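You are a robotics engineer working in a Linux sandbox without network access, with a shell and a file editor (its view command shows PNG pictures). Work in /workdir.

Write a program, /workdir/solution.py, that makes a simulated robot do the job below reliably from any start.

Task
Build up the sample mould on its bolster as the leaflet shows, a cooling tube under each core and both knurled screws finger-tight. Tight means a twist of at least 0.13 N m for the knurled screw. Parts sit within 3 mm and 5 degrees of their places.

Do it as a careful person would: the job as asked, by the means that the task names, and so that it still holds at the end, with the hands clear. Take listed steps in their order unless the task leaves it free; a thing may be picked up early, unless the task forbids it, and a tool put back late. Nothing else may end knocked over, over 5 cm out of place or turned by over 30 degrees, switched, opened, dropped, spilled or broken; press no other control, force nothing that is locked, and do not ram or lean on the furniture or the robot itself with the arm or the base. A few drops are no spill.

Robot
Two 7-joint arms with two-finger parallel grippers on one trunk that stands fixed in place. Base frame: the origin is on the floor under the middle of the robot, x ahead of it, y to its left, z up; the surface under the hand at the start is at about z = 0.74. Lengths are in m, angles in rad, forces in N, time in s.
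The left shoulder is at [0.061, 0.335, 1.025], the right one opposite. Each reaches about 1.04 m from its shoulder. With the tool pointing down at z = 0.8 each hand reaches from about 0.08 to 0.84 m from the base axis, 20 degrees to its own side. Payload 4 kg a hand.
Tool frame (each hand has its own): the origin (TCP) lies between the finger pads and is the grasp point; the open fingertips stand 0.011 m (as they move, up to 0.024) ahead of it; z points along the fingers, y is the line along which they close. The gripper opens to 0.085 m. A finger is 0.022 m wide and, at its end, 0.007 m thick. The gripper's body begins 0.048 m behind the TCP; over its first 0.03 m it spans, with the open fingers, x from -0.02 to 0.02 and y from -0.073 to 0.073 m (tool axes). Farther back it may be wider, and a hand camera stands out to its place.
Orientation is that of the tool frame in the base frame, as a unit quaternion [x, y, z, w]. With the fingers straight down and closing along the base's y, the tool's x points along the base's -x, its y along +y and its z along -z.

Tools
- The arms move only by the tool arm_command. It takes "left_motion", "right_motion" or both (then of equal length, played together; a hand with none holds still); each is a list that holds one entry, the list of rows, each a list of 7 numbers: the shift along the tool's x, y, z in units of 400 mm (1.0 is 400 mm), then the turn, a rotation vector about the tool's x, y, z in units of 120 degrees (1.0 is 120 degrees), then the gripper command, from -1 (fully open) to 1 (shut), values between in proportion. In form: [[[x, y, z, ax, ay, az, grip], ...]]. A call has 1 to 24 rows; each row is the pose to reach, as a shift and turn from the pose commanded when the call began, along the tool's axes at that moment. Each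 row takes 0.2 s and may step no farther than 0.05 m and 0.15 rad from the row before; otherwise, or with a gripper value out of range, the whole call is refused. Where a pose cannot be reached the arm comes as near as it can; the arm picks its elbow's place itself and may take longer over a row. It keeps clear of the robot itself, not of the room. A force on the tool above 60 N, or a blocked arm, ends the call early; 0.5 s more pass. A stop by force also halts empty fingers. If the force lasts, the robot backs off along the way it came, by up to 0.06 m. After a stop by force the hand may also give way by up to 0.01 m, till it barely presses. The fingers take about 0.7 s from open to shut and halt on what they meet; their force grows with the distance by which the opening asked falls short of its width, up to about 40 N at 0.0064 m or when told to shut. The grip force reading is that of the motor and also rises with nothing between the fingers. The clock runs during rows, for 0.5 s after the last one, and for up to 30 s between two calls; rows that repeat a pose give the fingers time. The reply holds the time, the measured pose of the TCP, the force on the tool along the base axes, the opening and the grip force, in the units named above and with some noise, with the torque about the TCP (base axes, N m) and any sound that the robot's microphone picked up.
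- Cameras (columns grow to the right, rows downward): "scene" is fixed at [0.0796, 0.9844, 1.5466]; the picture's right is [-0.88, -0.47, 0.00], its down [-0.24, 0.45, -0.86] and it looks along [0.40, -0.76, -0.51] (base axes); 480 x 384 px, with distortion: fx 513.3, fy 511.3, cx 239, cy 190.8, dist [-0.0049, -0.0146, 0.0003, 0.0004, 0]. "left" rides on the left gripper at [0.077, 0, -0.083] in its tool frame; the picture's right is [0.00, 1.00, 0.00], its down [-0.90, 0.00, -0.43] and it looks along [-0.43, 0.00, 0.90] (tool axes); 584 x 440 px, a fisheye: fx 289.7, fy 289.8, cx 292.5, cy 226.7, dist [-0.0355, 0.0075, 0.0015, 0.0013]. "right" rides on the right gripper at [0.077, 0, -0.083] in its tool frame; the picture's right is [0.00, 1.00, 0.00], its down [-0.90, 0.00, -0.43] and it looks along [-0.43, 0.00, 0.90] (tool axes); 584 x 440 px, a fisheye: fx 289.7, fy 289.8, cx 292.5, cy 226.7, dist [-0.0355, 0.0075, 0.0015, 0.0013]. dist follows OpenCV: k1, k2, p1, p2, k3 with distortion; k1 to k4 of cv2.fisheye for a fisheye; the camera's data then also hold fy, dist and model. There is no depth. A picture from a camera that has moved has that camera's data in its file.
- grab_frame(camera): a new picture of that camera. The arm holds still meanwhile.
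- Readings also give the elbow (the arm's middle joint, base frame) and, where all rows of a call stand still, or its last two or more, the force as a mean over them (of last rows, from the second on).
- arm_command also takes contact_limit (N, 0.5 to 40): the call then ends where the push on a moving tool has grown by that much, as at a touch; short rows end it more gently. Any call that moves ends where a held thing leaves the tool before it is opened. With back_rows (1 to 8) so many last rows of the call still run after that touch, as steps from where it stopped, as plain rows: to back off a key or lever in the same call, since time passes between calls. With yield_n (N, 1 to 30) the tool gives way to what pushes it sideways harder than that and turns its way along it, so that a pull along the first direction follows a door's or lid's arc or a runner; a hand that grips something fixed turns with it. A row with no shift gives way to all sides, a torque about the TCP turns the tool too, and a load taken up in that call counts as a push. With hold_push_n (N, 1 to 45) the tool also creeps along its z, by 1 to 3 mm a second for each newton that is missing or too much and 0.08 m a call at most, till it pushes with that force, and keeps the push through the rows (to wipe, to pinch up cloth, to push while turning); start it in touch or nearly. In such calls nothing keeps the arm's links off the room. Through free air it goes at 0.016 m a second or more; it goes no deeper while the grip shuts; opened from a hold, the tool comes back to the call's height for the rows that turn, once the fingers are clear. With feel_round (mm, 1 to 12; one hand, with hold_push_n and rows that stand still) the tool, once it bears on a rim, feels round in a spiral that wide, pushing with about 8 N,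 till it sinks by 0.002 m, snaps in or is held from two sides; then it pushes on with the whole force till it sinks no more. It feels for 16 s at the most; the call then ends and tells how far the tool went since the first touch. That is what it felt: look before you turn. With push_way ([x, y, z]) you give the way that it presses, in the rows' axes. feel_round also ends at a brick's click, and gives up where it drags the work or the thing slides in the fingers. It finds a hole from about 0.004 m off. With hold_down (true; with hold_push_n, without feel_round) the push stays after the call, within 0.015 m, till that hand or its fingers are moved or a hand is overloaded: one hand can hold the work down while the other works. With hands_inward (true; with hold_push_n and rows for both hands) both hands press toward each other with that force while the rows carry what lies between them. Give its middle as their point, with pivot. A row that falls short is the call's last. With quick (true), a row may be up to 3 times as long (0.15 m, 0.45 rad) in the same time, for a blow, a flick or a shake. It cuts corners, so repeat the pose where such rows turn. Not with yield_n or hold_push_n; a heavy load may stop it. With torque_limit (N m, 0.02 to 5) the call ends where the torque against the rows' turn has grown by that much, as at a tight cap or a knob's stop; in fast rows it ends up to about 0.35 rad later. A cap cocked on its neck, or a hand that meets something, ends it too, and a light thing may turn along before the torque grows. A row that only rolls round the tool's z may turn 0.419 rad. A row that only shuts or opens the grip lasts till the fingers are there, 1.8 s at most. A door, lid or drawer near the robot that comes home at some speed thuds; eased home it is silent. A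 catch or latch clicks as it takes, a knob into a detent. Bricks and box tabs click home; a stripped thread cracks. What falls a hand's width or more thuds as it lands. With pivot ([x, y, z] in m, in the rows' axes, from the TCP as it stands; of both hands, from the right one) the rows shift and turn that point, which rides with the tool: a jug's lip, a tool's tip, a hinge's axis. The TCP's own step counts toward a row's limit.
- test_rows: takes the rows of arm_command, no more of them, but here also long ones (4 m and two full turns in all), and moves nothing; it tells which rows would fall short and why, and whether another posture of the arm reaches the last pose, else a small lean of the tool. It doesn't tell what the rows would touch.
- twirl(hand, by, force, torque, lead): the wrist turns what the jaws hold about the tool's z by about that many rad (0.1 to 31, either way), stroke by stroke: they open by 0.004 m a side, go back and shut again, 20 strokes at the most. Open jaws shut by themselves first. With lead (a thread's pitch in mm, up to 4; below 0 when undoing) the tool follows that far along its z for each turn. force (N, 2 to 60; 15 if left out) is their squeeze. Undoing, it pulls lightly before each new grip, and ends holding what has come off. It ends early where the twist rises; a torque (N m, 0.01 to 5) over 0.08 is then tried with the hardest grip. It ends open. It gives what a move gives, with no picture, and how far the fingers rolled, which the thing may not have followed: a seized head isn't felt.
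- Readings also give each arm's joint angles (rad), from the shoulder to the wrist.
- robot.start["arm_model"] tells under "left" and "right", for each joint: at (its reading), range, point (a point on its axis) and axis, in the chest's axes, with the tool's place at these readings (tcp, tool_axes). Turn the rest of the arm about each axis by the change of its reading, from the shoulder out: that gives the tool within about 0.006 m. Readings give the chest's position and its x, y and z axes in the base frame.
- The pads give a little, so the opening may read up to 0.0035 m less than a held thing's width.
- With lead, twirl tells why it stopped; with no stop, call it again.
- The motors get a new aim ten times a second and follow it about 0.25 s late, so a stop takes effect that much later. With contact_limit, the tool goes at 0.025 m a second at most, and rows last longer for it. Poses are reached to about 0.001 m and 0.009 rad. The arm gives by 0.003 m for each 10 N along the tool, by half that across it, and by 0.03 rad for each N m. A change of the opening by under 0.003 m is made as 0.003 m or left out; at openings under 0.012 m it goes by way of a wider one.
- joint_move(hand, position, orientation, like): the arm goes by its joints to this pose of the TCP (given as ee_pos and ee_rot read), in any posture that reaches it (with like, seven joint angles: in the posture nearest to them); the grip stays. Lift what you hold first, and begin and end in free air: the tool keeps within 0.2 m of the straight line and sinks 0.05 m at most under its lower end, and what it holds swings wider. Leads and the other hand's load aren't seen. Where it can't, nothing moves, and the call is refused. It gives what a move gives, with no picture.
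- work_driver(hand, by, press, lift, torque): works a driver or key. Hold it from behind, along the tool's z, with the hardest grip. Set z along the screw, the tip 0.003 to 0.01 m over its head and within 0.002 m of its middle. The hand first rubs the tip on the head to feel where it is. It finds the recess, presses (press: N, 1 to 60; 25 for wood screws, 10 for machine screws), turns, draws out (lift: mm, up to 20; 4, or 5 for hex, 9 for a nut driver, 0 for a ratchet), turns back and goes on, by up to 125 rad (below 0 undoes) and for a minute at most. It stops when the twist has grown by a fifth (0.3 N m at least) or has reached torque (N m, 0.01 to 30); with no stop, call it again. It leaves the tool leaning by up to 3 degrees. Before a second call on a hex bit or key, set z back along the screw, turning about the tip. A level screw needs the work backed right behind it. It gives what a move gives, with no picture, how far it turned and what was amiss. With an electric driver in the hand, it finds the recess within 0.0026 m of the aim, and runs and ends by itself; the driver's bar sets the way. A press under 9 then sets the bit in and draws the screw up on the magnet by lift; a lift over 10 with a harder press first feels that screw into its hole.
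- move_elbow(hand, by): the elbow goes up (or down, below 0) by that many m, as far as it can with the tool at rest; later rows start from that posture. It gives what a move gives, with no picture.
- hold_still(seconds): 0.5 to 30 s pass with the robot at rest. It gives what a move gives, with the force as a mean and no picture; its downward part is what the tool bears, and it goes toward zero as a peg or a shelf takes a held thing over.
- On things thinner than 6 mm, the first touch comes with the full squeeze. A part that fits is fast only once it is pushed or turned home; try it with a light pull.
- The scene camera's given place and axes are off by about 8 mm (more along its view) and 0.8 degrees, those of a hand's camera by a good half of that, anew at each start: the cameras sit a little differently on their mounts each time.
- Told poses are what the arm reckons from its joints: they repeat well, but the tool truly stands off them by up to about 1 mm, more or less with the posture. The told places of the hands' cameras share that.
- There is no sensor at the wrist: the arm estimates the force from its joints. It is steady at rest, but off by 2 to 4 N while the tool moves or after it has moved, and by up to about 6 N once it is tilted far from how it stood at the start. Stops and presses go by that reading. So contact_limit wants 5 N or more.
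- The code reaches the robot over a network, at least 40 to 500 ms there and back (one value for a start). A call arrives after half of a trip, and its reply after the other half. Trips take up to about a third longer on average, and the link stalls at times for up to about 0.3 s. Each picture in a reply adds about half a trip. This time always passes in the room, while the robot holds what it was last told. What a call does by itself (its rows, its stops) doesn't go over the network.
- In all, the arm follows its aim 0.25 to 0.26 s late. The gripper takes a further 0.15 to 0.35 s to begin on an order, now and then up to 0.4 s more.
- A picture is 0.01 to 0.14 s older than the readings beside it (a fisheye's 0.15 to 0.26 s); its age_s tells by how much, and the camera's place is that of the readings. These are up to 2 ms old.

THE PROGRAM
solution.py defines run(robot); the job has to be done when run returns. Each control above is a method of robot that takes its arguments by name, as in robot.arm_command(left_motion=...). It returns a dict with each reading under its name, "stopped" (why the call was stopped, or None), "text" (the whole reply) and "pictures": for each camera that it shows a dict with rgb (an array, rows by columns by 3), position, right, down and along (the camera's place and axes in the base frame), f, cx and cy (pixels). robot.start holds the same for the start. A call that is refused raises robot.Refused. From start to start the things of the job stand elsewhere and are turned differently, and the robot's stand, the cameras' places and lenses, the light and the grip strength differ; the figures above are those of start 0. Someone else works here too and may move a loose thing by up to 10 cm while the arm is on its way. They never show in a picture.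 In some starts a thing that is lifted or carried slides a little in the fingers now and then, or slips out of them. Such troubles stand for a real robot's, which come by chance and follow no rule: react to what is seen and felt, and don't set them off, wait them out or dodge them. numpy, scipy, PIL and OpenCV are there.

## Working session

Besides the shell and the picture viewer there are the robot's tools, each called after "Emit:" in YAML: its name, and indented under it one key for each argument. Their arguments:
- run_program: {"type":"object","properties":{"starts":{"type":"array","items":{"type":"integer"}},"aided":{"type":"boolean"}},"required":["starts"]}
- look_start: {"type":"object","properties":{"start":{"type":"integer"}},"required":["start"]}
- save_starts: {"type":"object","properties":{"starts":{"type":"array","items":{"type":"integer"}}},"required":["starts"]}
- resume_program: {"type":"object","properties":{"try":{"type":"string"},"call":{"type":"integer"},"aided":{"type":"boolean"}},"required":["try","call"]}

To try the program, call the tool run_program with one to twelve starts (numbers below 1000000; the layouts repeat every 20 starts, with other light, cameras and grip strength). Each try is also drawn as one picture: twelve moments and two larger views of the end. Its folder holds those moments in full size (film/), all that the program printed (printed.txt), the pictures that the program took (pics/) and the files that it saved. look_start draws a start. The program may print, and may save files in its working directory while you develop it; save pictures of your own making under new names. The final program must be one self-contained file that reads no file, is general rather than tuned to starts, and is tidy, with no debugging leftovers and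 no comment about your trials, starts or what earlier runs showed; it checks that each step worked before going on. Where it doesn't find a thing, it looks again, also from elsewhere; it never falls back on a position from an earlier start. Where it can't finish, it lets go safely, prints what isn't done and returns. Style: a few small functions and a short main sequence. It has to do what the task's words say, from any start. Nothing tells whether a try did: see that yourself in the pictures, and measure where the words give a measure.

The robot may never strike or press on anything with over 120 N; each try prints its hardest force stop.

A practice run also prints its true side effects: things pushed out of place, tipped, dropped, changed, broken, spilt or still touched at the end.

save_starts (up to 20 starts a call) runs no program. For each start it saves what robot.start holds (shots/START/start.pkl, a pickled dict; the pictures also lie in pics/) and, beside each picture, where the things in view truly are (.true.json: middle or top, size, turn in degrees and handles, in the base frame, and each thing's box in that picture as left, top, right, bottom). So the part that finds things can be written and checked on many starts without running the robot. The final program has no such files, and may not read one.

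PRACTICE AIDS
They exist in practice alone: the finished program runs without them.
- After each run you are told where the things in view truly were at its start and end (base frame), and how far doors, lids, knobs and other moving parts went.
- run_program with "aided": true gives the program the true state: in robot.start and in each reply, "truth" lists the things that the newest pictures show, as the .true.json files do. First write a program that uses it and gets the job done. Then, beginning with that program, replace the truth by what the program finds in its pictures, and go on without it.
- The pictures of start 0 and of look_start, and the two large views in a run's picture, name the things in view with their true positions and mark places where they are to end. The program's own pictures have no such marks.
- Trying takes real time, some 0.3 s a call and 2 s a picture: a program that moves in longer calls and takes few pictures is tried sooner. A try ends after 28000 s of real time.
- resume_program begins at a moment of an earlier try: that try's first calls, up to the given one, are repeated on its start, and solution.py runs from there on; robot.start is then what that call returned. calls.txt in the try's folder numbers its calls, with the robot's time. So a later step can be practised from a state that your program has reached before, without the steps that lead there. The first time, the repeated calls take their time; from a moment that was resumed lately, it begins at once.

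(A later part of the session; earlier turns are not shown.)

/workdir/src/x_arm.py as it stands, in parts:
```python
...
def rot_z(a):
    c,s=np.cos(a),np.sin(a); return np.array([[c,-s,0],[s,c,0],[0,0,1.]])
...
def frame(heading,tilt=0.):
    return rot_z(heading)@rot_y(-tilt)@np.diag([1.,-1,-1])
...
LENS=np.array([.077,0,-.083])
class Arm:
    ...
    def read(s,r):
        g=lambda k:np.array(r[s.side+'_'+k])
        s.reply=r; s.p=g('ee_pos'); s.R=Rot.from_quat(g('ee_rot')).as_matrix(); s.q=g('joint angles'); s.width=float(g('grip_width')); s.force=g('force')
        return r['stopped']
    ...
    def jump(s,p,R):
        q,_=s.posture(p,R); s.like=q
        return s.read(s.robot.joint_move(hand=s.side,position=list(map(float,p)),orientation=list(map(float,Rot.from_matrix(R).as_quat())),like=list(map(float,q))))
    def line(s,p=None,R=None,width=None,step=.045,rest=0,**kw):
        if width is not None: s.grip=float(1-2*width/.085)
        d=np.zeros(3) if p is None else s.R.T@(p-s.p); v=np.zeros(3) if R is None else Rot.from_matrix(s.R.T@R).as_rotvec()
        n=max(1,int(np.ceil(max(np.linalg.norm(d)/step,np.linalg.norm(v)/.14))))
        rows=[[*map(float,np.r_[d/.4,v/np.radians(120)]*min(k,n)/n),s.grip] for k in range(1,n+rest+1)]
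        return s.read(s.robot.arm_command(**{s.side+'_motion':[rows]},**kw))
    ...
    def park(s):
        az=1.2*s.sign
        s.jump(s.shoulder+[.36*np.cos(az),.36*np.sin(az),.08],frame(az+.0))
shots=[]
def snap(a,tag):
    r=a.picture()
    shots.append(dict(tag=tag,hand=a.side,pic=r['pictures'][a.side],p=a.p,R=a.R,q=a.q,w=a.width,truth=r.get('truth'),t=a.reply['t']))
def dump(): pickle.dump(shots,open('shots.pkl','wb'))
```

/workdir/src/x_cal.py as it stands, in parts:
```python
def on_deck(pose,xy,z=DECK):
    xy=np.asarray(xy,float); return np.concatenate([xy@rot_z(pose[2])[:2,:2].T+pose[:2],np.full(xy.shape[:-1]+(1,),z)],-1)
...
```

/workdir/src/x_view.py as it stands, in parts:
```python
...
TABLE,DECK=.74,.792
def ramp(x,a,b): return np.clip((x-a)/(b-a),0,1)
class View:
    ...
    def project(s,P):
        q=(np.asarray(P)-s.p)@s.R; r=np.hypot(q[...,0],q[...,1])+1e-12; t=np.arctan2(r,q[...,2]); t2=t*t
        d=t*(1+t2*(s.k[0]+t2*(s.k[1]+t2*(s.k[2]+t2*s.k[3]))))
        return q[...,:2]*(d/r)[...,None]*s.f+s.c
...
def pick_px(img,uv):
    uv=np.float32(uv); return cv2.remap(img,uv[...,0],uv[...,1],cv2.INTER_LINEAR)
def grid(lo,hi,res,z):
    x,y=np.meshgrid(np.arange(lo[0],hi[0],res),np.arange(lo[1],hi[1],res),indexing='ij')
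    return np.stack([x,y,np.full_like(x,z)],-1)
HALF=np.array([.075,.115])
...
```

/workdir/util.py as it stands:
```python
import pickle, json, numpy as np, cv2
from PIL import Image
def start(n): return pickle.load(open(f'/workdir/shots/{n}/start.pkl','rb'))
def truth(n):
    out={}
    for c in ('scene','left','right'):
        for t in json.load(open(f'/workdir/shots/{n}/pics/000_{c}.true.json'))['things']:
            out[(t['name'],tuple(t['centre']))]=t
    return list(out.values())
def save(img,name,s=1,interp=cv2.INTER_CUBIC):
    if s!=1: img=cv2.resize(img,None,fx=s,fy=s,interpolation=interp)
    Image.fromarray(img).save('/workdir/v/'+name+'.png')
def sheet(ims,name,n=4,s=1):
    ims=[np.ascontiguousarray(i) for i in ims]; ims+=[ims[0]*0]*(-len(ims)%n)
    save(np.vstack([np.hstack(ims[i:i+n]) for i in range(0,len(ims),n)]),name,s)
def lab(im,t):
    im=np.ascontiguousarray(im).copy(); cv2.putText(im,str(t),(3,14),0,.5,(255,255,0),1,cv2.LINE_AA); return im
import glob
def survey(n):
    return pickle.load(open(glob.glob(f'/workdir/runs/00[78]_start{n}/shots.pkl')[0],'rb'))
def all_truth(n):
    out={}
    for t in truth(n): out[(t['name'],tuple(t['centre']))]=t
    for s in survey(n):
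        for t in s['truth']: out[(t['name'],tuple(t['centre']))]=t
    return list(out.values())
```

```bash
cd /workdir; cat prof.py; cat > t5.py <<'EOF'
from util import *
for n in range(20):
    for t in all_truth(n):
        if 'screw' in t['name']: print(n,{a:c for a,c in t.items() if a!='box'})
S=pickle.load(open('runs/003_start0/shots.pkl','rb'))
print(S[21].keys())
EOF
python t5.py; ls runs/003_start0/pics | head -3;  ls runs/003_start0/pics | tail -3; ls runs/007_start0/pics | tail -3
```

```text
from util import *; from cam import *
S={s['tag']:s for s in pickle.load(open('runs/003_start0/shots.pkl','rb')) if s['tag']!='bolster'}
b,fix=pickle.load(open('ba0.pkl','rb'))
def cam(t): return Cam(S[t]['pic'],fix[int(S[t]['hand']=='right')])
def side(c,P,res=.000125,w=.022,h=.095):
    d=np.array(P)-c.p[:2]; d/=np.linalg.norm(d); u=np.array([d[1],-d[0],0])
    a=np.arange(-w,w,res); z=np.arange(h,-.008,-res)
    Q=np.array([*P,.74])+a[None,:,None]*u+z[:,None,None]*np.array([0,0,1])
    im=c.sample(Q).copy()
    im=(255*(im/255.)**.75).astype(np.uint8)
    for k in range(0,int(h*1e3),5):
        y=int((h-k*1e-3)/res); cv2.line(im,(0,y),(25 if k%10 else 50,y),(255,0,0),1)
        if k%10==0: cv2.putText(im,str(k),(0,y-2),0,.4,(255,255,0))
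        for x in range(-20,21,5): cv2.circle(im,(int((w+x*1e-3)/res),y),1,(255,0,255),-1)
    return im
if __name__=='__main__':
    ims=[side(cam('tube'),[.571,.192]),side(cam('core'),[.712,.326]),side(cam('puller'),[.441,-.318]),side(cam('thick'),[.437,-.378]),side(cam('thin'),[.7335,-.2855])]
    save(np.hstack(ims),'a')
1 {'name': 'knurled screw', 'centre': [0.687, -0.132, 0.749], 'size': [0.02, 0.02, 0.031], 'yaw': 165.0, 'tilt': 73, 'foot_top_z': [0.734, 0.763]}
7 {'name': 'knurled screw', 'centre': [0.629, -0.417, 0.749], 'size': [0.02, 0.02, 0.031], 'yaw': -126.0, 'tilt': 73, 'foot_top_z': [0.734, 0.763]}
9 {'name': 'knurled screw', 'centre': [0.561, -0.568, 0.749], 'size': [0.02, 0.02, 0.031], 'yaw': 114.0, 'tilt': 73, 'foot_top_z': [0.734, 0.763]}
14 {'name': 'knurled screw', 'centre': [0.281, -0.158, 0.749], 'size': [0.02, 0.02, 0.031], 'yaw': -139.0, 'tilt': 73, 'foot_top_z': [0.734, 0.763]}
17 {'name': 'knurled screw', 'centre': [0.75, -0.027, 0.749], 'size': [0.02, 0.02, 0.031], 'yaw': 44.0, 'tilt': 73, 'foot_top_z': [0.734, 0.763]}
dict_keys(['tag', 'hand', 'pic', 'p', 'R', 'q', 'w'])
000_left.json
000_left.png
000_right.json
199_left.png
204_left.json
204_left.png
080_right.png
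084_right.json
084_right.png
```

```bash
cd /workdir; python prof.py; cat > t5.py <<'EOF'
from util import *; from cam import *
S=pickle.load(open('runs/003_start0/shots.pkl','rb'))
ims=[]
for i,(x,y) in ((21,(342,243)),(22,(123,197)),(23,(176,106)),(24,(76,93))):
    ims.append(cv2.resize(S[i]['pic']['rgb'][y-35:y+35,x-45:x+45],None,fx=5,fy=5,interpolation=cv2.INTER_CUBIC))
sheet(ims,'b',4)
EOF
python t5.py
```

```text
(no output)
```

View /workdir/v/a.png

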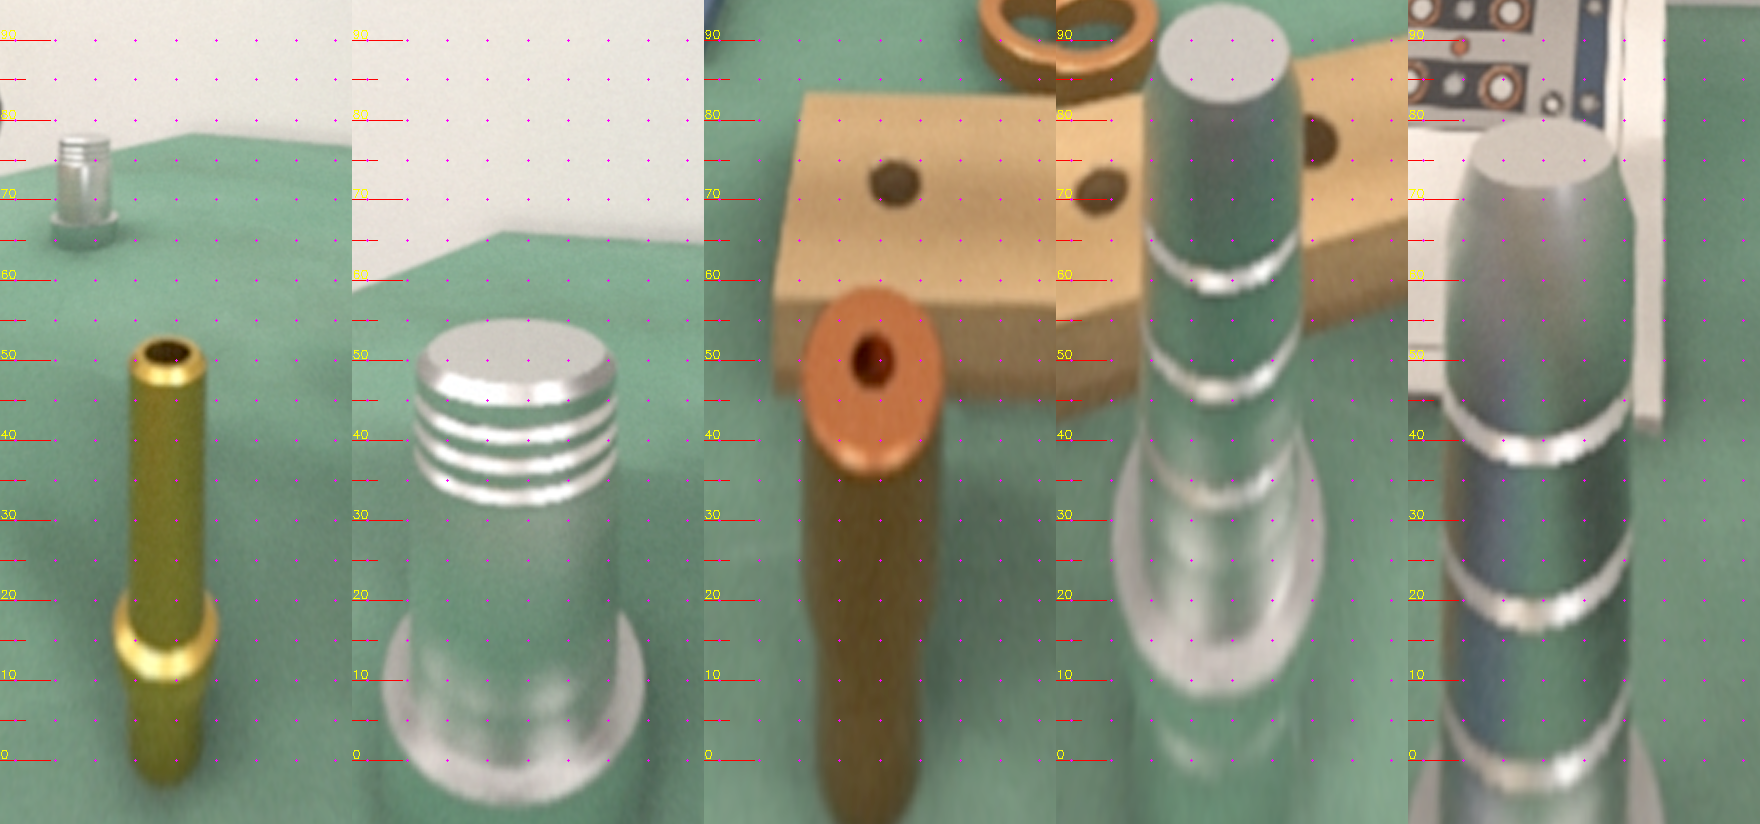

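View /workdir/v/b.png

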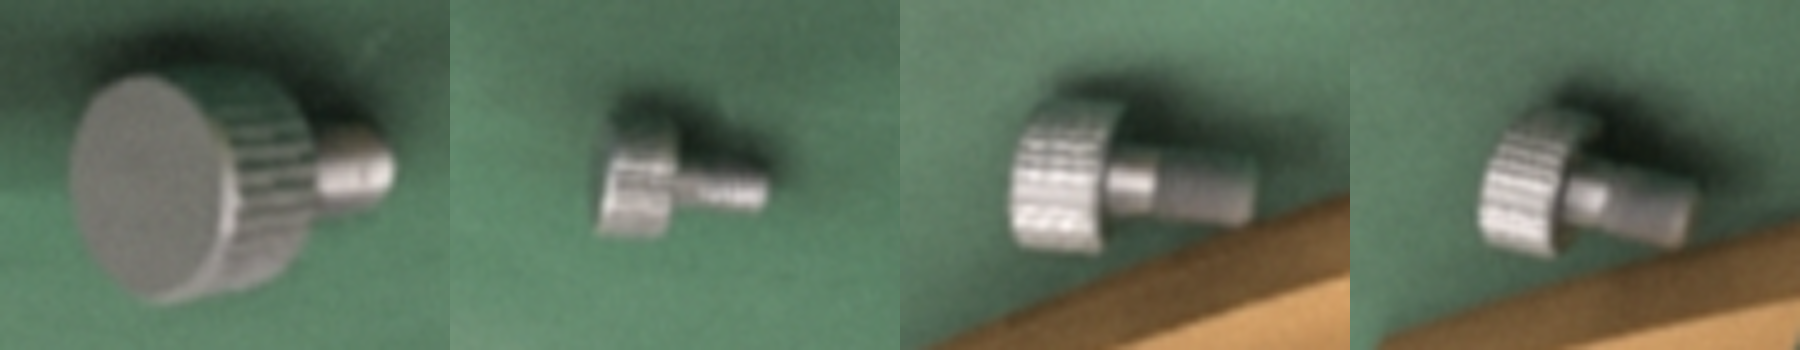

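```bash
cd /workdir; cat > t6.py <<'EOF'
for f in ('x_arm','x_view','x_cal'): exec(open(f'src/{f}.py').read())
from util import *
import sys
cal=pickle.load(open('cal.pkl','rb'))
ims=[]
for n in eval(sys.argv[1]):
    S=survey(n); b=cal[n,'left'][6:9]
    G=grid(b[:2]+[-.26,-.6],b[:2]+[.5,.6],.002,float(sys.argv[2])); A=0;W=1e-9
    for s in S:
        if s['tag']!='survey': continue
        v=View(s['pic'],cal[n,s['hand']][:6]); uv=v.project(G); d=G-v.p
        w=pick_px(v.clear,uv)*np.exp(-np.hypot(d[...,0],d[...,1])**2/.1**2); A=A+pick_px(v.rgb,uv)*w[...,None]; W=W+w
    im=np.uint8(A/W[...,None])
    for x in np.arange(-.2,.5,.1):
        for y in np.arange(-.5,.55,.1): cv2.circle(im,(round((y+.6)/.002),round((x+.26)/.002)),1,(255,0,255),-1)
    ims.append(lab(im[::-1,::-1],n))
sheet(ims,'a',3)
EOF
python t6.py "[0,3,5,8,12,13,16,17,18]" .75
```

```text
Traceback (most recent call last):
  File "/workdir/t6.py", line 17, in <module>
    sheet(ims,'a',3)
    ~~~~~^^^^^^^^^^^
  File "/workdir/util.py", line 15, in sheet
    save(np.vstack([np.hstack(ims[i:i+n]) for i in range(0,len(ims),n)]),name,s)
                    ~~~~~~~~~^^^^^^^^^^^^
ValueError: all the input array dimensions except for the concatenation axis must match exactly, but along dimension 0, the array at index 0 has size 380 and the array at index 2 has size 381
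```

View /workdir/v/a.png

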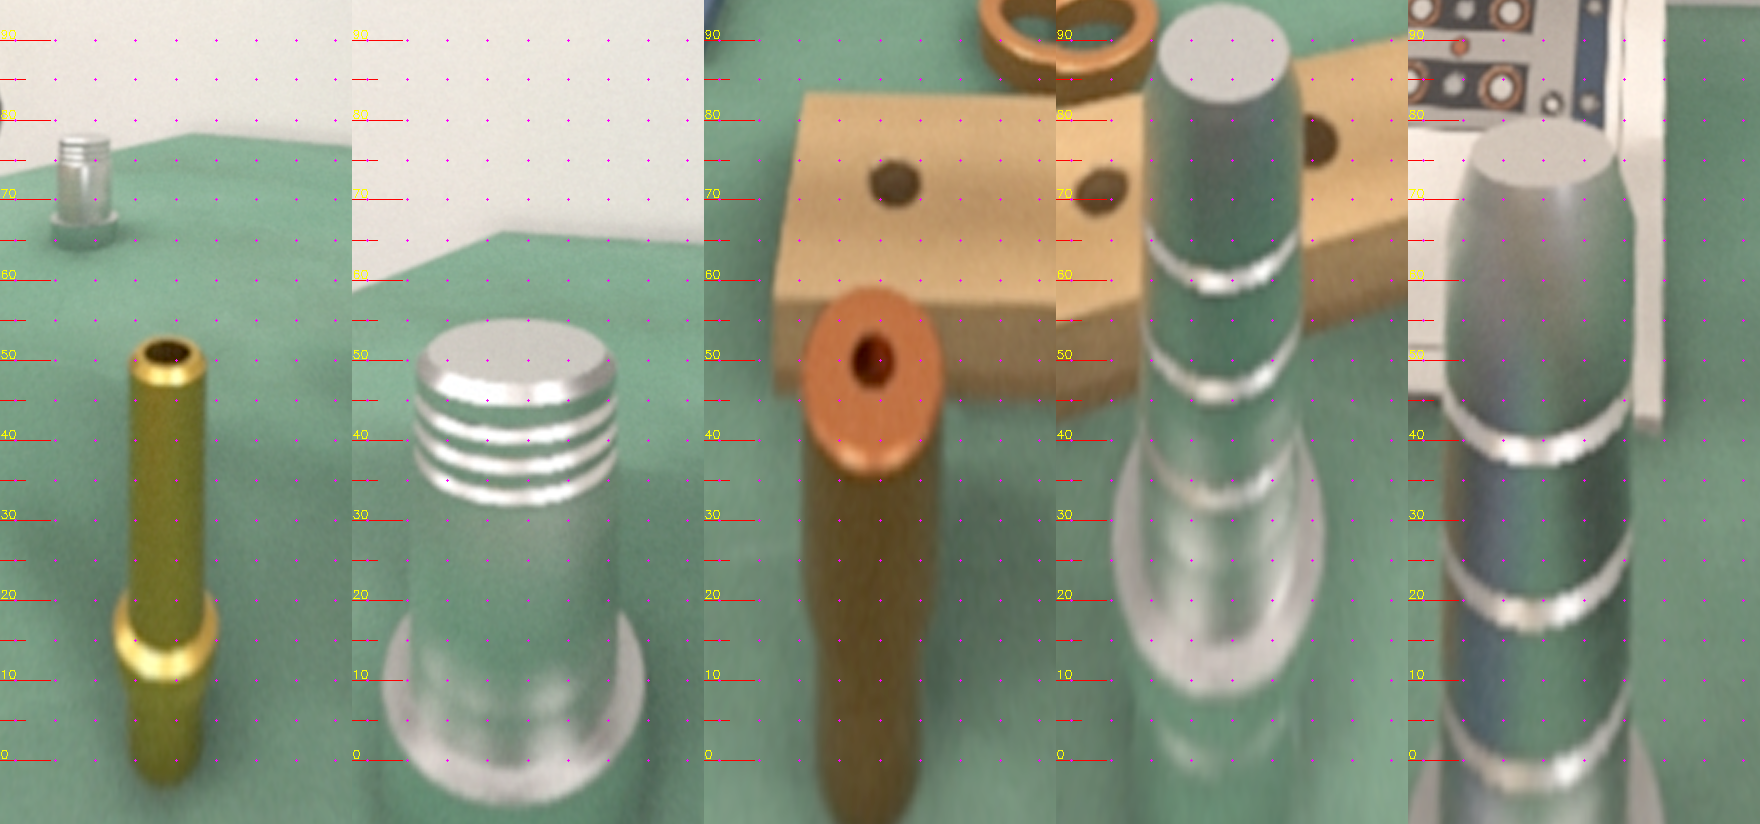

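```bash
cd /workdir; sed -i 's/im=np.uint8(A\/W\[...,None\])/im=np.uint8(A\/W[...,None])[:380,:600].copy()/' t6.py; python t6.py "[0,3,5,8,12,13,16,17,18]" .75
```

```text
(no output)
```

View /workdir/v/a.png

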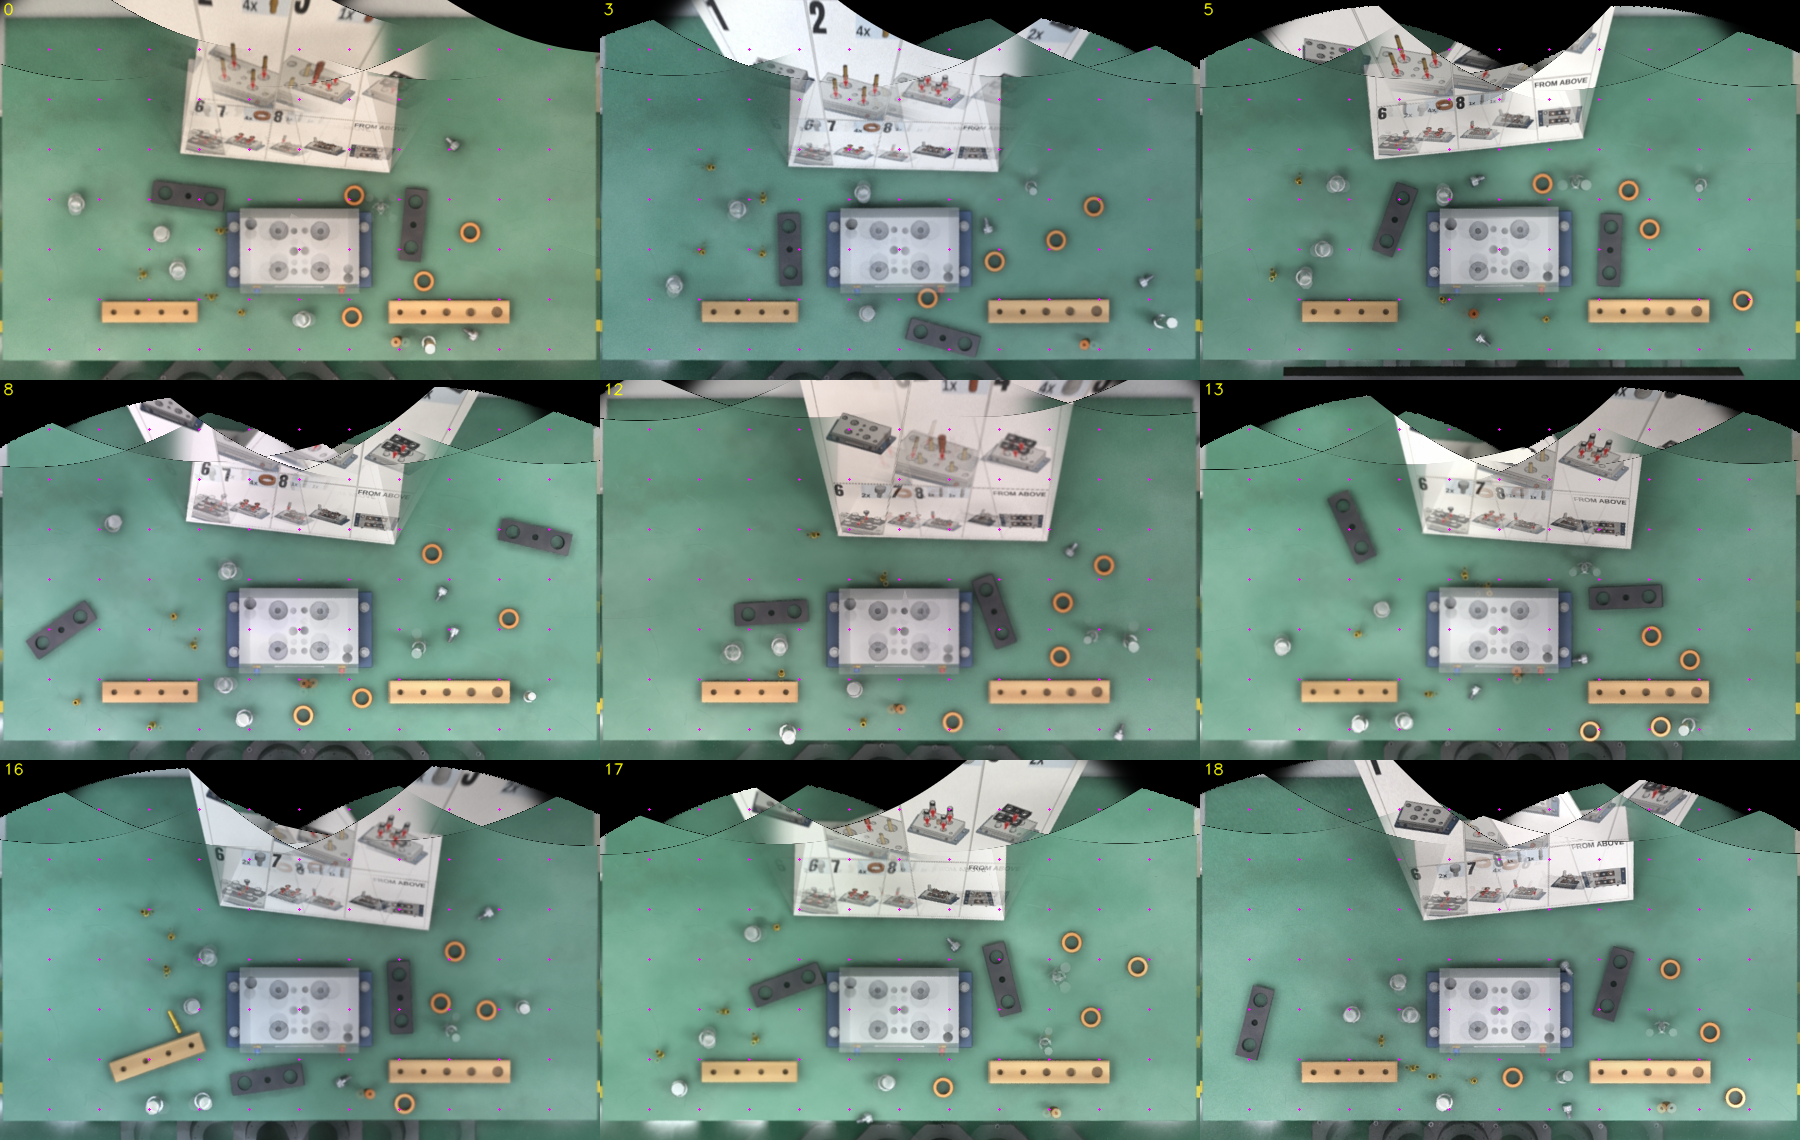

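```bash
cd /workdir; cat > src/x_det.py <<'EOF'
from dataclasses import dataclass
@dataclass
class Kind:
    count:int; colour:str; profile:list; top:tuple
    def __post_init__(s):
        s.profile=np.array(s.profile)*1e-3; s.top=np.array(s.top)*1e-3; s.height=s.profile[:,1].max(); s.radius=s.profile[:,0].max()
KINDS={
 'tube':Kind(4,'warm',[(5,0),(5,14),(6.5,14),(6.5,16),(5,17.5),(5,49),(4,50)],(0,5)),
 'puller':Kind(1,'warm',[(7,0),(7,24),(9,24),(9,47),(8,48)],(0,9)),
 'core':Kind(4,'pale',[(16,0),(16,10),(12.7,10),(12.7,49),(11,51)],(0,12.3)),
 'keeper':Kind(2,'dark',[(22,0),(22,12)],(0,22)),
 'screw':Kind(2,'pale',[(4,0),(5,1),(5,19),(10,19),(10,30),(9,31)],(0,10)),
 'ring':Kind(4,'warm',[(20,0),(20,12)],(13.5,20)),
 'thick':Kind(1,'pale',[(10,0),(10,24),(13,24),(13,27),(10,27),(10,80),(8,88)],(0,8)),
 'thin':Kind(1,'pale',[(8,0),(8,24),(11,24),(11,27),(8,27),(8,80),(6,88)],(0,6)),
}
def colours(view,table):
    L=np.log(cv2.GaussianBlur(view.rgb,(0,0),.6)+8); F=np.dstack([L[...,0]-L[...,1],L[...,2]-L[...,1],L[...,1]])
    uv=view.project(table); f=pick_px(F,uv)[(pick_px(view.clear,uv)>.99)&(np.linalg.norm(table-view.p,axis=-1)<.5)]
    red,blue,light=np.moveaxis(F-np.median(f[f[:,0]<-.14],0),-1,0)
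    grey=ramp(red,.1,.22)*ramp(blue,-.04,.04)*ramp(blue,.34,.26)
    return np.float32(np.dstack([ramp(red,.04,.16)*ramp(blue,-.04,-.16),grey*ramp(light,-.3,-.05),grey*ramp(light,-.1,-.25)]))
COL={'warm':0,'pale':1,'dark':2}
def hull_mask(view,corners):
    c=np.array(corners); t=np.linspace(0,1,12)[:,None,None,None]; P=(c[:,None]*t+c[None]*(1-t)).reshape(-1,3)
    P=P[(P-view.p)@view.R[:,2]>.01]; m=np.zeros(view.clear.shape,np.uint8)
    if len(P)>2: cv2.fillConvexPoly(m,cv2.convexHull(np.int32(view.project(P))),1)
    return cv2.dilate(m,np.ones((5,5)))
RES=.0015
def level(views,lo,hi,z):
    G=grid(lo,hi,RES,z); total=np.zeros(G.shape,np.float32); weight=np.zeros(G.shape[:2],np.float32)
    for v in views:
        d=G[...,:2]-v.p[:2]; reach=1.3*(v.p[2]-z)
        i,j=[np.flatnonzero(abs(a)<reach) for a in (d[:,0,0],d[0,:,1])]
        if not(len(i) and len(j)): continue
        w=np.s_[i[0]:i[-1]+1,j[0]:j[-1]+1]; uv=v.project(G[w])
        k=np.float32(pick_px(v.free,uv)*ramp(np.hypot(d[w][...,0],d[w][...,1])/reach,1,.5))
        total[w]+=pick_px(v.classes,uv)*k[...,None]; weight[w]+=k
    return G,total/(weight[...,None]+.05),weight
def box_distance(x,y,hx,hy):
    a,b=abs(x)-hx,abs(y)-hy
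    return np.hypot(np.maximum(a,0),np.maximum(b,0))+np.minimum(np.maximum(a,b),0)
def match(image,distance,half,yaws,rim=.005):
    n=int((half+rim)/RES)+2; X=np.stack(np.meshgrid(*[np.arange(-n,n+1)*RES]*2,indexing='ij'),-1)
    best=np.full(image.shape,-1,np.float32); turn=np.zeros(image.shape,np.float32)
    for yaw in yaws:
        d=distance(*np.moveaxis(X@rot_z(yaw)[:2,:2],-1,0)); inner=ramp(d,0,-RES); outer=ramp(d,0,RES)*ramp(d,rim+RES,rim)
        s=cv2.filter2D(image,-1,np.float32(inner/inner.sum()-outer/outer.sum()),borderType=cv2.BORDER_CONSTANT)
        turn[s>best]=yaw; best=np.maximum(s,best)
    return best,turn
def peaks(score,least):
    return np.argwhere((score==ndi.maximum_filter(score,9))&(score>least))
def plan_shape(name,lying):
    k=KINDS[name]
    if name=='keeper': return lambda x,y:np.max([box_distance(x,y,.072,.022),.0135-np.hypot(abs(x)-.045,y),.0055-np.hypot(x,y)],0)
    if not lying: return lambda x,y:np.maximum(np.hypot(x,y)-k.top[1],k.top[0]-np.hypot(x,y) if k.top[0] else -1)
    shine=.8 if k.colour=='pale' else 1
    return lambda x,y:np.maximum(abs(y)-shine*np.interp(x+k.height/2,k.profile[:,1],k.profile[:,0]),abs(x)-k.height/2)
def candidates(views,lo,hi):
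    levels={z:level(views,lo,hi,z) for z in (.751,.76,.79,.828)}; out=[]
    def add(name,lying,z,colour,shape,half,yaws):
        G,image,weight=levels[min(levels,key=lambda l:abs(l-z))]
        score,turn=match(np.ascontiguousarray(image[...,COL[colour]]),shape,half,yaws)
        out.extend((float(score[i,j]),name,lying,G[i,j,:2],float(turn[i,j]),float(weight[i,j])) for i,j in peaks(score,.2))
    for name,k in KINDS.items():
        if name=='keeper': add(name,False,.752,k.colour,plan_shape(name,False),.076,np.radians(np.arange(0,180,4)))
        elif name!='screw': add(name,False,TABLE+k.height,k.colour,plan_shape(name,False),k.radius,[0])
        if name not in('keeper','ring'): add(name,True,TABLE+k.radius,k.colour,plan_shape(name,True),k.height/2+.005,np.radians(np.arange(0,360,10)))
    for h in (.095,.12): add('rack%g'%h,False,.76,'warm',lambda x,y:box_distance(x,y,h,.02),h+.003,np.radians(np.arange(0,180,3)))
    return sorted(out,key=lambda c:-c[0]),levels
def prepare(v,b):
    v.classes=colours(v,grid(b[:2]+[-.2,-.55],b[:2]+[.3,.55],.01,TABLE))
    block=[on_deck(b,HALF*[i,j],z) for i in (1,-1) for j in (1,-1) for z in (TABLE+.012,DECK)]
    v.free=v.clear*(1-hull_mask(v,block))
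    return v
EOF
cat > t7.py <<'EOF'
for f in ('x_arm','x_view','x_cal','x_det'): exec(open(f'src/{f}.py').read())
from util import *
import sys
cal=pickle.load(open('cal.pkl','rb')); ims=[]; out={}
for n in range(20):
    S=survey(n); b=cal[n,'left'][6:9]; t=time.time()
    V=[prepare(View(s['pic'],cal[n,s['hand']][:6]),b) for s in S if s['tag']=='survey']
    C,levels=candidates(V,b[:2]+[-.25,-.62],b[:2]+[.35,.62]); out[n]=C
    if n in (13,18): ims+=[np.uint8(levels[z][1]*255)[::-1,::-1][:398,:820] for z in (.751,.79,.828)]
print(time.time()-t); pickle.dump(out,open('cand.pkl','wb'))
sheet([ims[i] for i in (0,3,1,4,2,5)],'a',2)
EOF
python t7.py
```

```text
8.046460151672363
```

View /workdir/v/a.png

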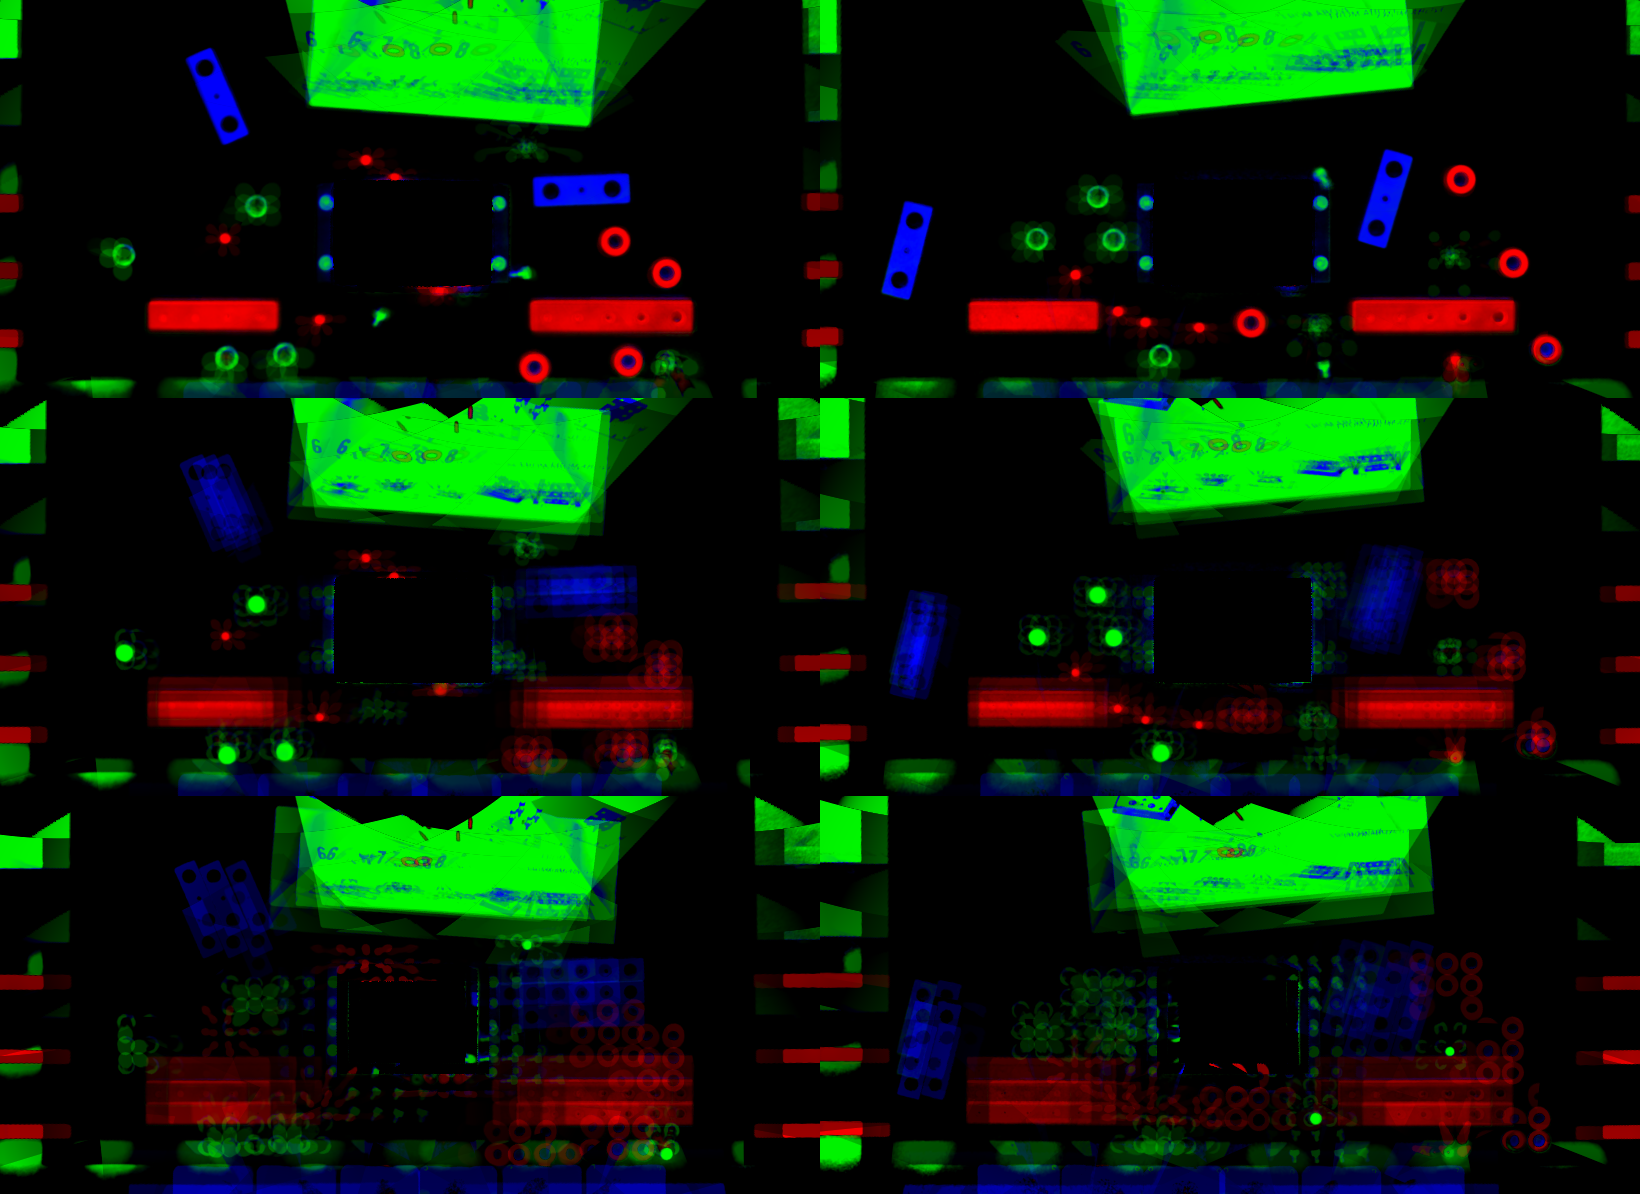

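```bash
cd /workdir; cat > t8.py <<'EOF'
for f in ('x_arm','x_view','x_cal','x_det'): exec(open(f'src/{f}.py').read())
from util import *
cal=pickle.load(open('cal.pkl','rb'))
# leaflet lean and height
ims=[]
for n in (0,13):
    S=survey(n); b=cal[n,'left'][6:9]
    V=[prepare(View(s['pic'],cal[n,s['hand']][:6]),b) for s in S if s['tag']=='survey']
    G,im,w=level(V,b[:2]+[.1,-.35],b[:2]+[.35,.35],.741)
    best=(0,)
    for yaw in np.radians(np.arange(-20,20.1,1)):
        sc,_=match(np.ascontiguousarray(im[...,1]),lambda x,y:box_distance(x,y,.01,.21),.215,[yaw],rim=.012); i=np.unravel_index(sc.argmax(),sc.shape)
        if sc[i]>best[0]: best=sc[i],G[i][:2],yaw
    print(best,best[1]-b[:2])
    pose=np.r_[best[1],best[2]]
    s=start(n)
    vs=[V[6],V[3],V[12],V[15]]
    for v in vs:
        img=np.uint8(v.rgb).copy()
        for lean,c in ((55,(255,0,0)),(60,(0,0,255)),(65,(255,0,255))):
            for y in (.21,-.21):
                for t in np.arange(0,.31,.05):
                    uv=v.project(on_deck(pose,[-.01+t*np.cos(np.radians(lean)),y],TABLE+t*np.sin(np.radians(lean)))); cv2.circle(img,tuple(np.int32(uv)),2,c,-1)
        ims.append(img[:300])
sheet(ims,'a',4,.8)
EOF
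python t8.py
```

```text
(np.float32(0.51864403), array([ 0.80337403, -0.09087715]), np.float64(-0.08726646259971647)) [0.1825 0.028 ]
(np.float32(0.5247762), array([ 0.7066729 , -0.02569409]), np.float64(-0.06981317007977318)) [ 0.187 -0.056]
```

View /workdir/v/a.png

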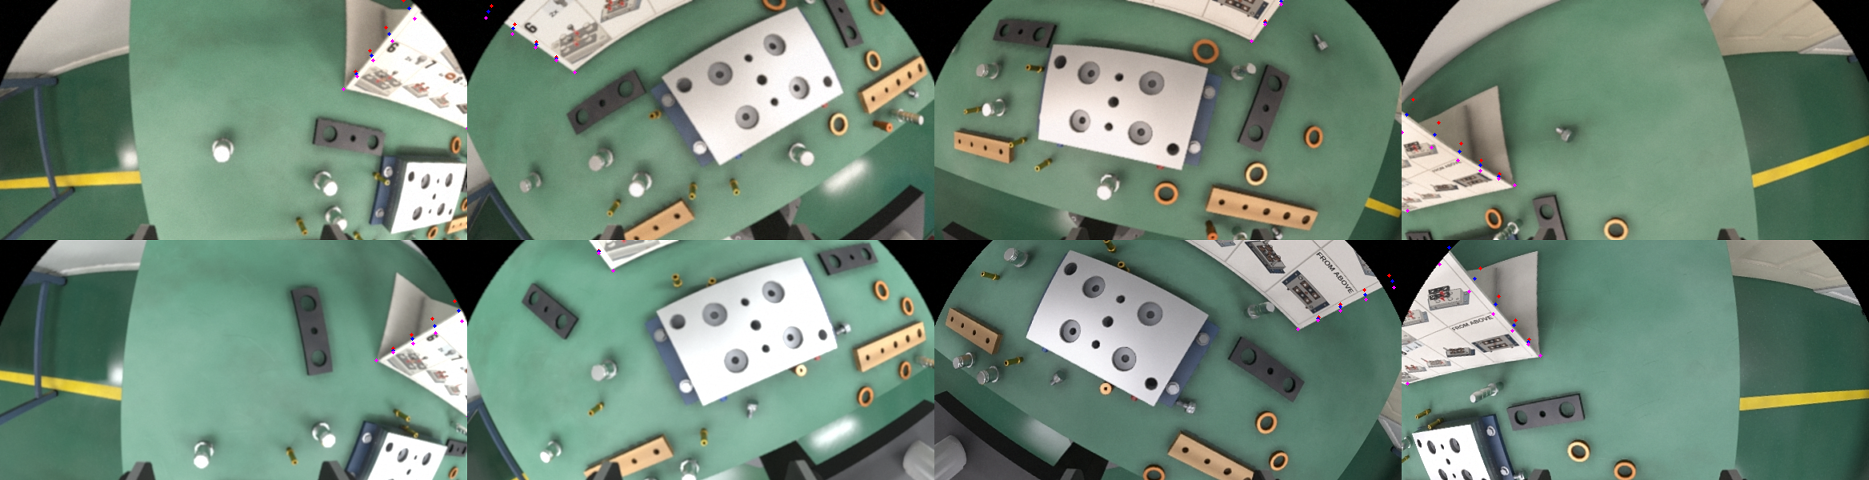

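```bash
cd /workdir; cat > e7.py <<'EOF'
def run(robot):
    L,R=Arm(robot,'left'),Arm(robot,'right')
    R.park()
    P=np.array([.5,.17,1.0])
    L.jump(P,frame(0))
    Rm=frame(np.pi/2,np.radians(80)); R.jump(np.array([.5,-.13,1.15])-Rm@LENS,Rm)
    for h,w in ((0,.085),(np.pi/2,.085),(np.pi/2,.02),(0,.02)):
        L.jump(P,frame(h)); L.line(width=w,rest=5); R.read(L.reply); snap(R,'hand'); shots[-1]['other']=(L.p,L.R,L.width)
    R.park()
    for tgt,h in (((.55,0,.93),.5),((.68,-.1,.9),-1.5),((.4,.3,.93),1.)):
        tgt=np.array(tgt); F=frame(h)
        err=lambda t:(((L.p-t)*1e3).round(1).tolist(),(Rot.from_matrix(L.R@F.T).as_rotvec()*1e3).round(0).tolist(),L.force.tolist())
        L.jump(tgt,F); L.read(robot.hold_still(seconds=.5)); print('jump',*err(tgt))
        for k in range(2): L.line(tgt,F,rest=1); print(' fix',*err(tgt))
        t2=tgt-[0,0,.04]; L.line(t2,F,contact_limit=8); print(' down',*err(t2),L.reply['stopped'])
        L.read(robot.hold_still(seconds=.5)); print(' hold',*err(t2))
        L.line(t2,F,rest=1); print(' fix',*err(t2),L.q.round(2))
    dump()
EOF
cat src/x_arm.py src/x_view.py e7.py > solution.py
```

```text
(no output)
```

Emit:
run_program:
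  starts: [2]

```text
start 2: the program crashed; ended at 65 s after 23 calls; force stops 0; side effects: none; picture: runs/009_start2/film.png
truly, at the start (base frame, m): brass cooling tube middle [0.367, 0.341, 0.765], turned -48.0 degrees; mould core middle [0.546, 0.107, 0.766], turned -179.0 degrees; bronze stripper ring middle [0.649, -0.594, 0.746], turned -119.0 degrees; brass cooling tube middle [0.617, 0.127, 0.765], turned -131.0 degrees; mould core middle [0.682, -0.115, 0.766], turned -62.0 degrees; bronze stripper ring middle [0.577, -0.554, 0.746], turned -78.0 degrees; brass cooling tube middle [0.531, 0.159, 0.765], turned 60.0 degrees; mould core middle [0.686, 0.066, 0.766], turned -62.0 degrees; bronze stripper ring middle [0.383, -0.467, 0.746], turned 84.0 degrees; brass cooling tube middle [0.385, 0.3, 0.765], turned -125.0 degrees; mould core middle [0.526, 0.321, 0.766], turned -13.0 degrees; bronze stripper ring middle [0.408, -0.228, 0.746], turned -142.0 degrees; keeper bar middle [0.425, -0.017, 0.746], turned 49.0 degrees; keeper bar middle [0.588, -0.322, 0.746], turned 16.0 degrees; copper sprue puller middle [0.768, -0.424, 0.764], turned 106.0 degrees; thick guide pillar middle [0.394, -0.163, 0.784], turned 96.0 degrees
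truly, at the end (base frame, m): brass cooling tube middle [0.367, 0.341, 0.765], turned -48.0 degrees; mould core middle [0.546, 0.107, 0.766], turned -179.0 degrees; bronze stripper ring middle [0.649, -0.594, 0.746], turned -119.0 degrees; brass cooling tube middle [0.617, 0.127, 0.765], turned -131.0 degrees; mould core middle [0.682, -0.115, 0.766], turned -62.0 degrees; bronze stripper ring middle [0.577, -0.554, 0.746], turned -78.0 degrees; brass cooling tube middle [0.531, 0.159, 0.765], turned 60.0 degrees; mould core middle [0.686, 0.066, 0.766], turned -62.0 degrees; bronze stripper ring middle [0.383, -0.467, 0.746], turned 84.0 degrees; brass cooling tube middle [0.385, 0.3, 0.765], turned -125.0 degrees; mould core middle [0.526, 0.321, 0.766], turned -13.0 degrees; bronze stripper ring middle [0.408, -0.228, 0.746], turned -142.0 degrees; keeper bar middle [0.425, -0.017, 0.746], turned 49.0 degrees; keeper bar middle [0.588, -0.322, 0.746], turned 16.0 degrees; copper sprue puller middle [0.768, -0.424, 0.764], turned 106.0 degrees; thick guide pillar middle [0.394, -0.163, 0.784], turned 96.0 degrees
jump [-0.3, -0.5, 0.3] [-2.0, -0.0, -5.0] [-0.1, -0.4, 0.9]
 fix [0.4, 0.5, 0.3] [-2.0, -0.0, 5.0] [0.4, 0.2, 1.2]
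 fix [0.1, 0.6, -1.1] [-2.0, -0.0, 5.0] [-1.6, -0.4, 1.6]
 down [-0.3, 0.1, 0.4] [7.0, -4.0, -5.0] [0.0, -0.7, 1.7] None
 hold [-0.2, 0.1, 0.6] [7.0, -4.0, -5.0] [0.1, -0.6, 1.6]
 fix [-0.1, -0.6, -0.4] [0.0, 6.0, -5.0] [-0.5, 0.8, 2.3] [ 0.6   0.8   0.02  1.16 -0.02  1.19 -1.07]
Traceback (most recent call last):
  File "solution.py", line 117, in run
    L.jump(tgt,F); L.read(robot.hold_still(seconds=.5)); print('jump',*err(tgt))
    ~~~~~~^^^^^^^
  File "solution.py", line 43, in jump
    return s.read(s.robot.joint_move(hand=s.side,position=list(map(float,p)),orientation=list(map(float,Rot.from_matrix(R).as_quat())),like=list(map(float,q))))
                                                                                                                                                 ~~~^^^^^^^^^
TypeError: 'NoneType' object is not iterable
```

```bash
cd /workdir; ls runs/009_start2 runs/009_start2/pics | head -30; cat runs/009_start2/calls.txt | head -16 | cut -c1-150; cat > t9.py <<'EOF'
for f in ('x_arm','x_view','x_cal','x_det'): exec(open(f'src/{f}.py').read())
from util import *
fs=sorted(glob.glob('runs/009_start2/pics/*_right.png'))[1:]
ims=[]
for f,h in zip(fs,(0,np.pi/2,np.pi/2,0)):
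    j=json.load(open(f[:-3]+'json')); j['rgb']=np.array(Image.open(f).convert('RGB')); v=View(j)
    a=np.arange(-.12,.12,.0005); z=np.arange(.24,-.04,-.0005)
    Q=np.array([.5,.17,1.])+a[None,:,None]*np.array([1,0,0])+z[:,None,None]*np.array([0,0,1])
    im=np.uint8(255*(pick_px(v.rgb,v.project(Q))/255)**.6).copy()
    for k in range(-20,240,20):
        y=int((240-k)*2); cv2.putText(im,str(k),(0,y+4),0,.4,(255,0,0))
        for x in range(-100,101,20): cv2.circle(im,((120+x)*2,y),1 if x else 2,(255,0,255),-1)
    ims.append(im)
sheet(ims,'a',4)
EOF
python t9.py
```

```text
runs/009_start2:
calls.txt
film
film.png
pics
printed.txt
solution.py

runs/009_start2/pics:
000_left.json
000_left.png
000_right.json
000_right.png
000_scene.json
000_scene.png
009_right.json
009_right.png
013_right.json
013_right.png
017_right.json
017_right.png
021_right.json
021_right.png
1 8.4 s joint_move
2 16.7 s joint_move
3 24.7 s joint_move
4 25.5 s joint_move
5 27.4 s arm_command
6 27.5 s grab_frame
7 32.9 s joint_move
8 34.8 s arm_command
9 34.9 s grab_frame
10 35.8 s joint_move
11 38.5 s arm_command
12 38.6 s grab_frame
13 44.0 s joint_move
14 45.8 s arm_command
15 46.0 s grab_frame
16 54.0 s joint_move
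```

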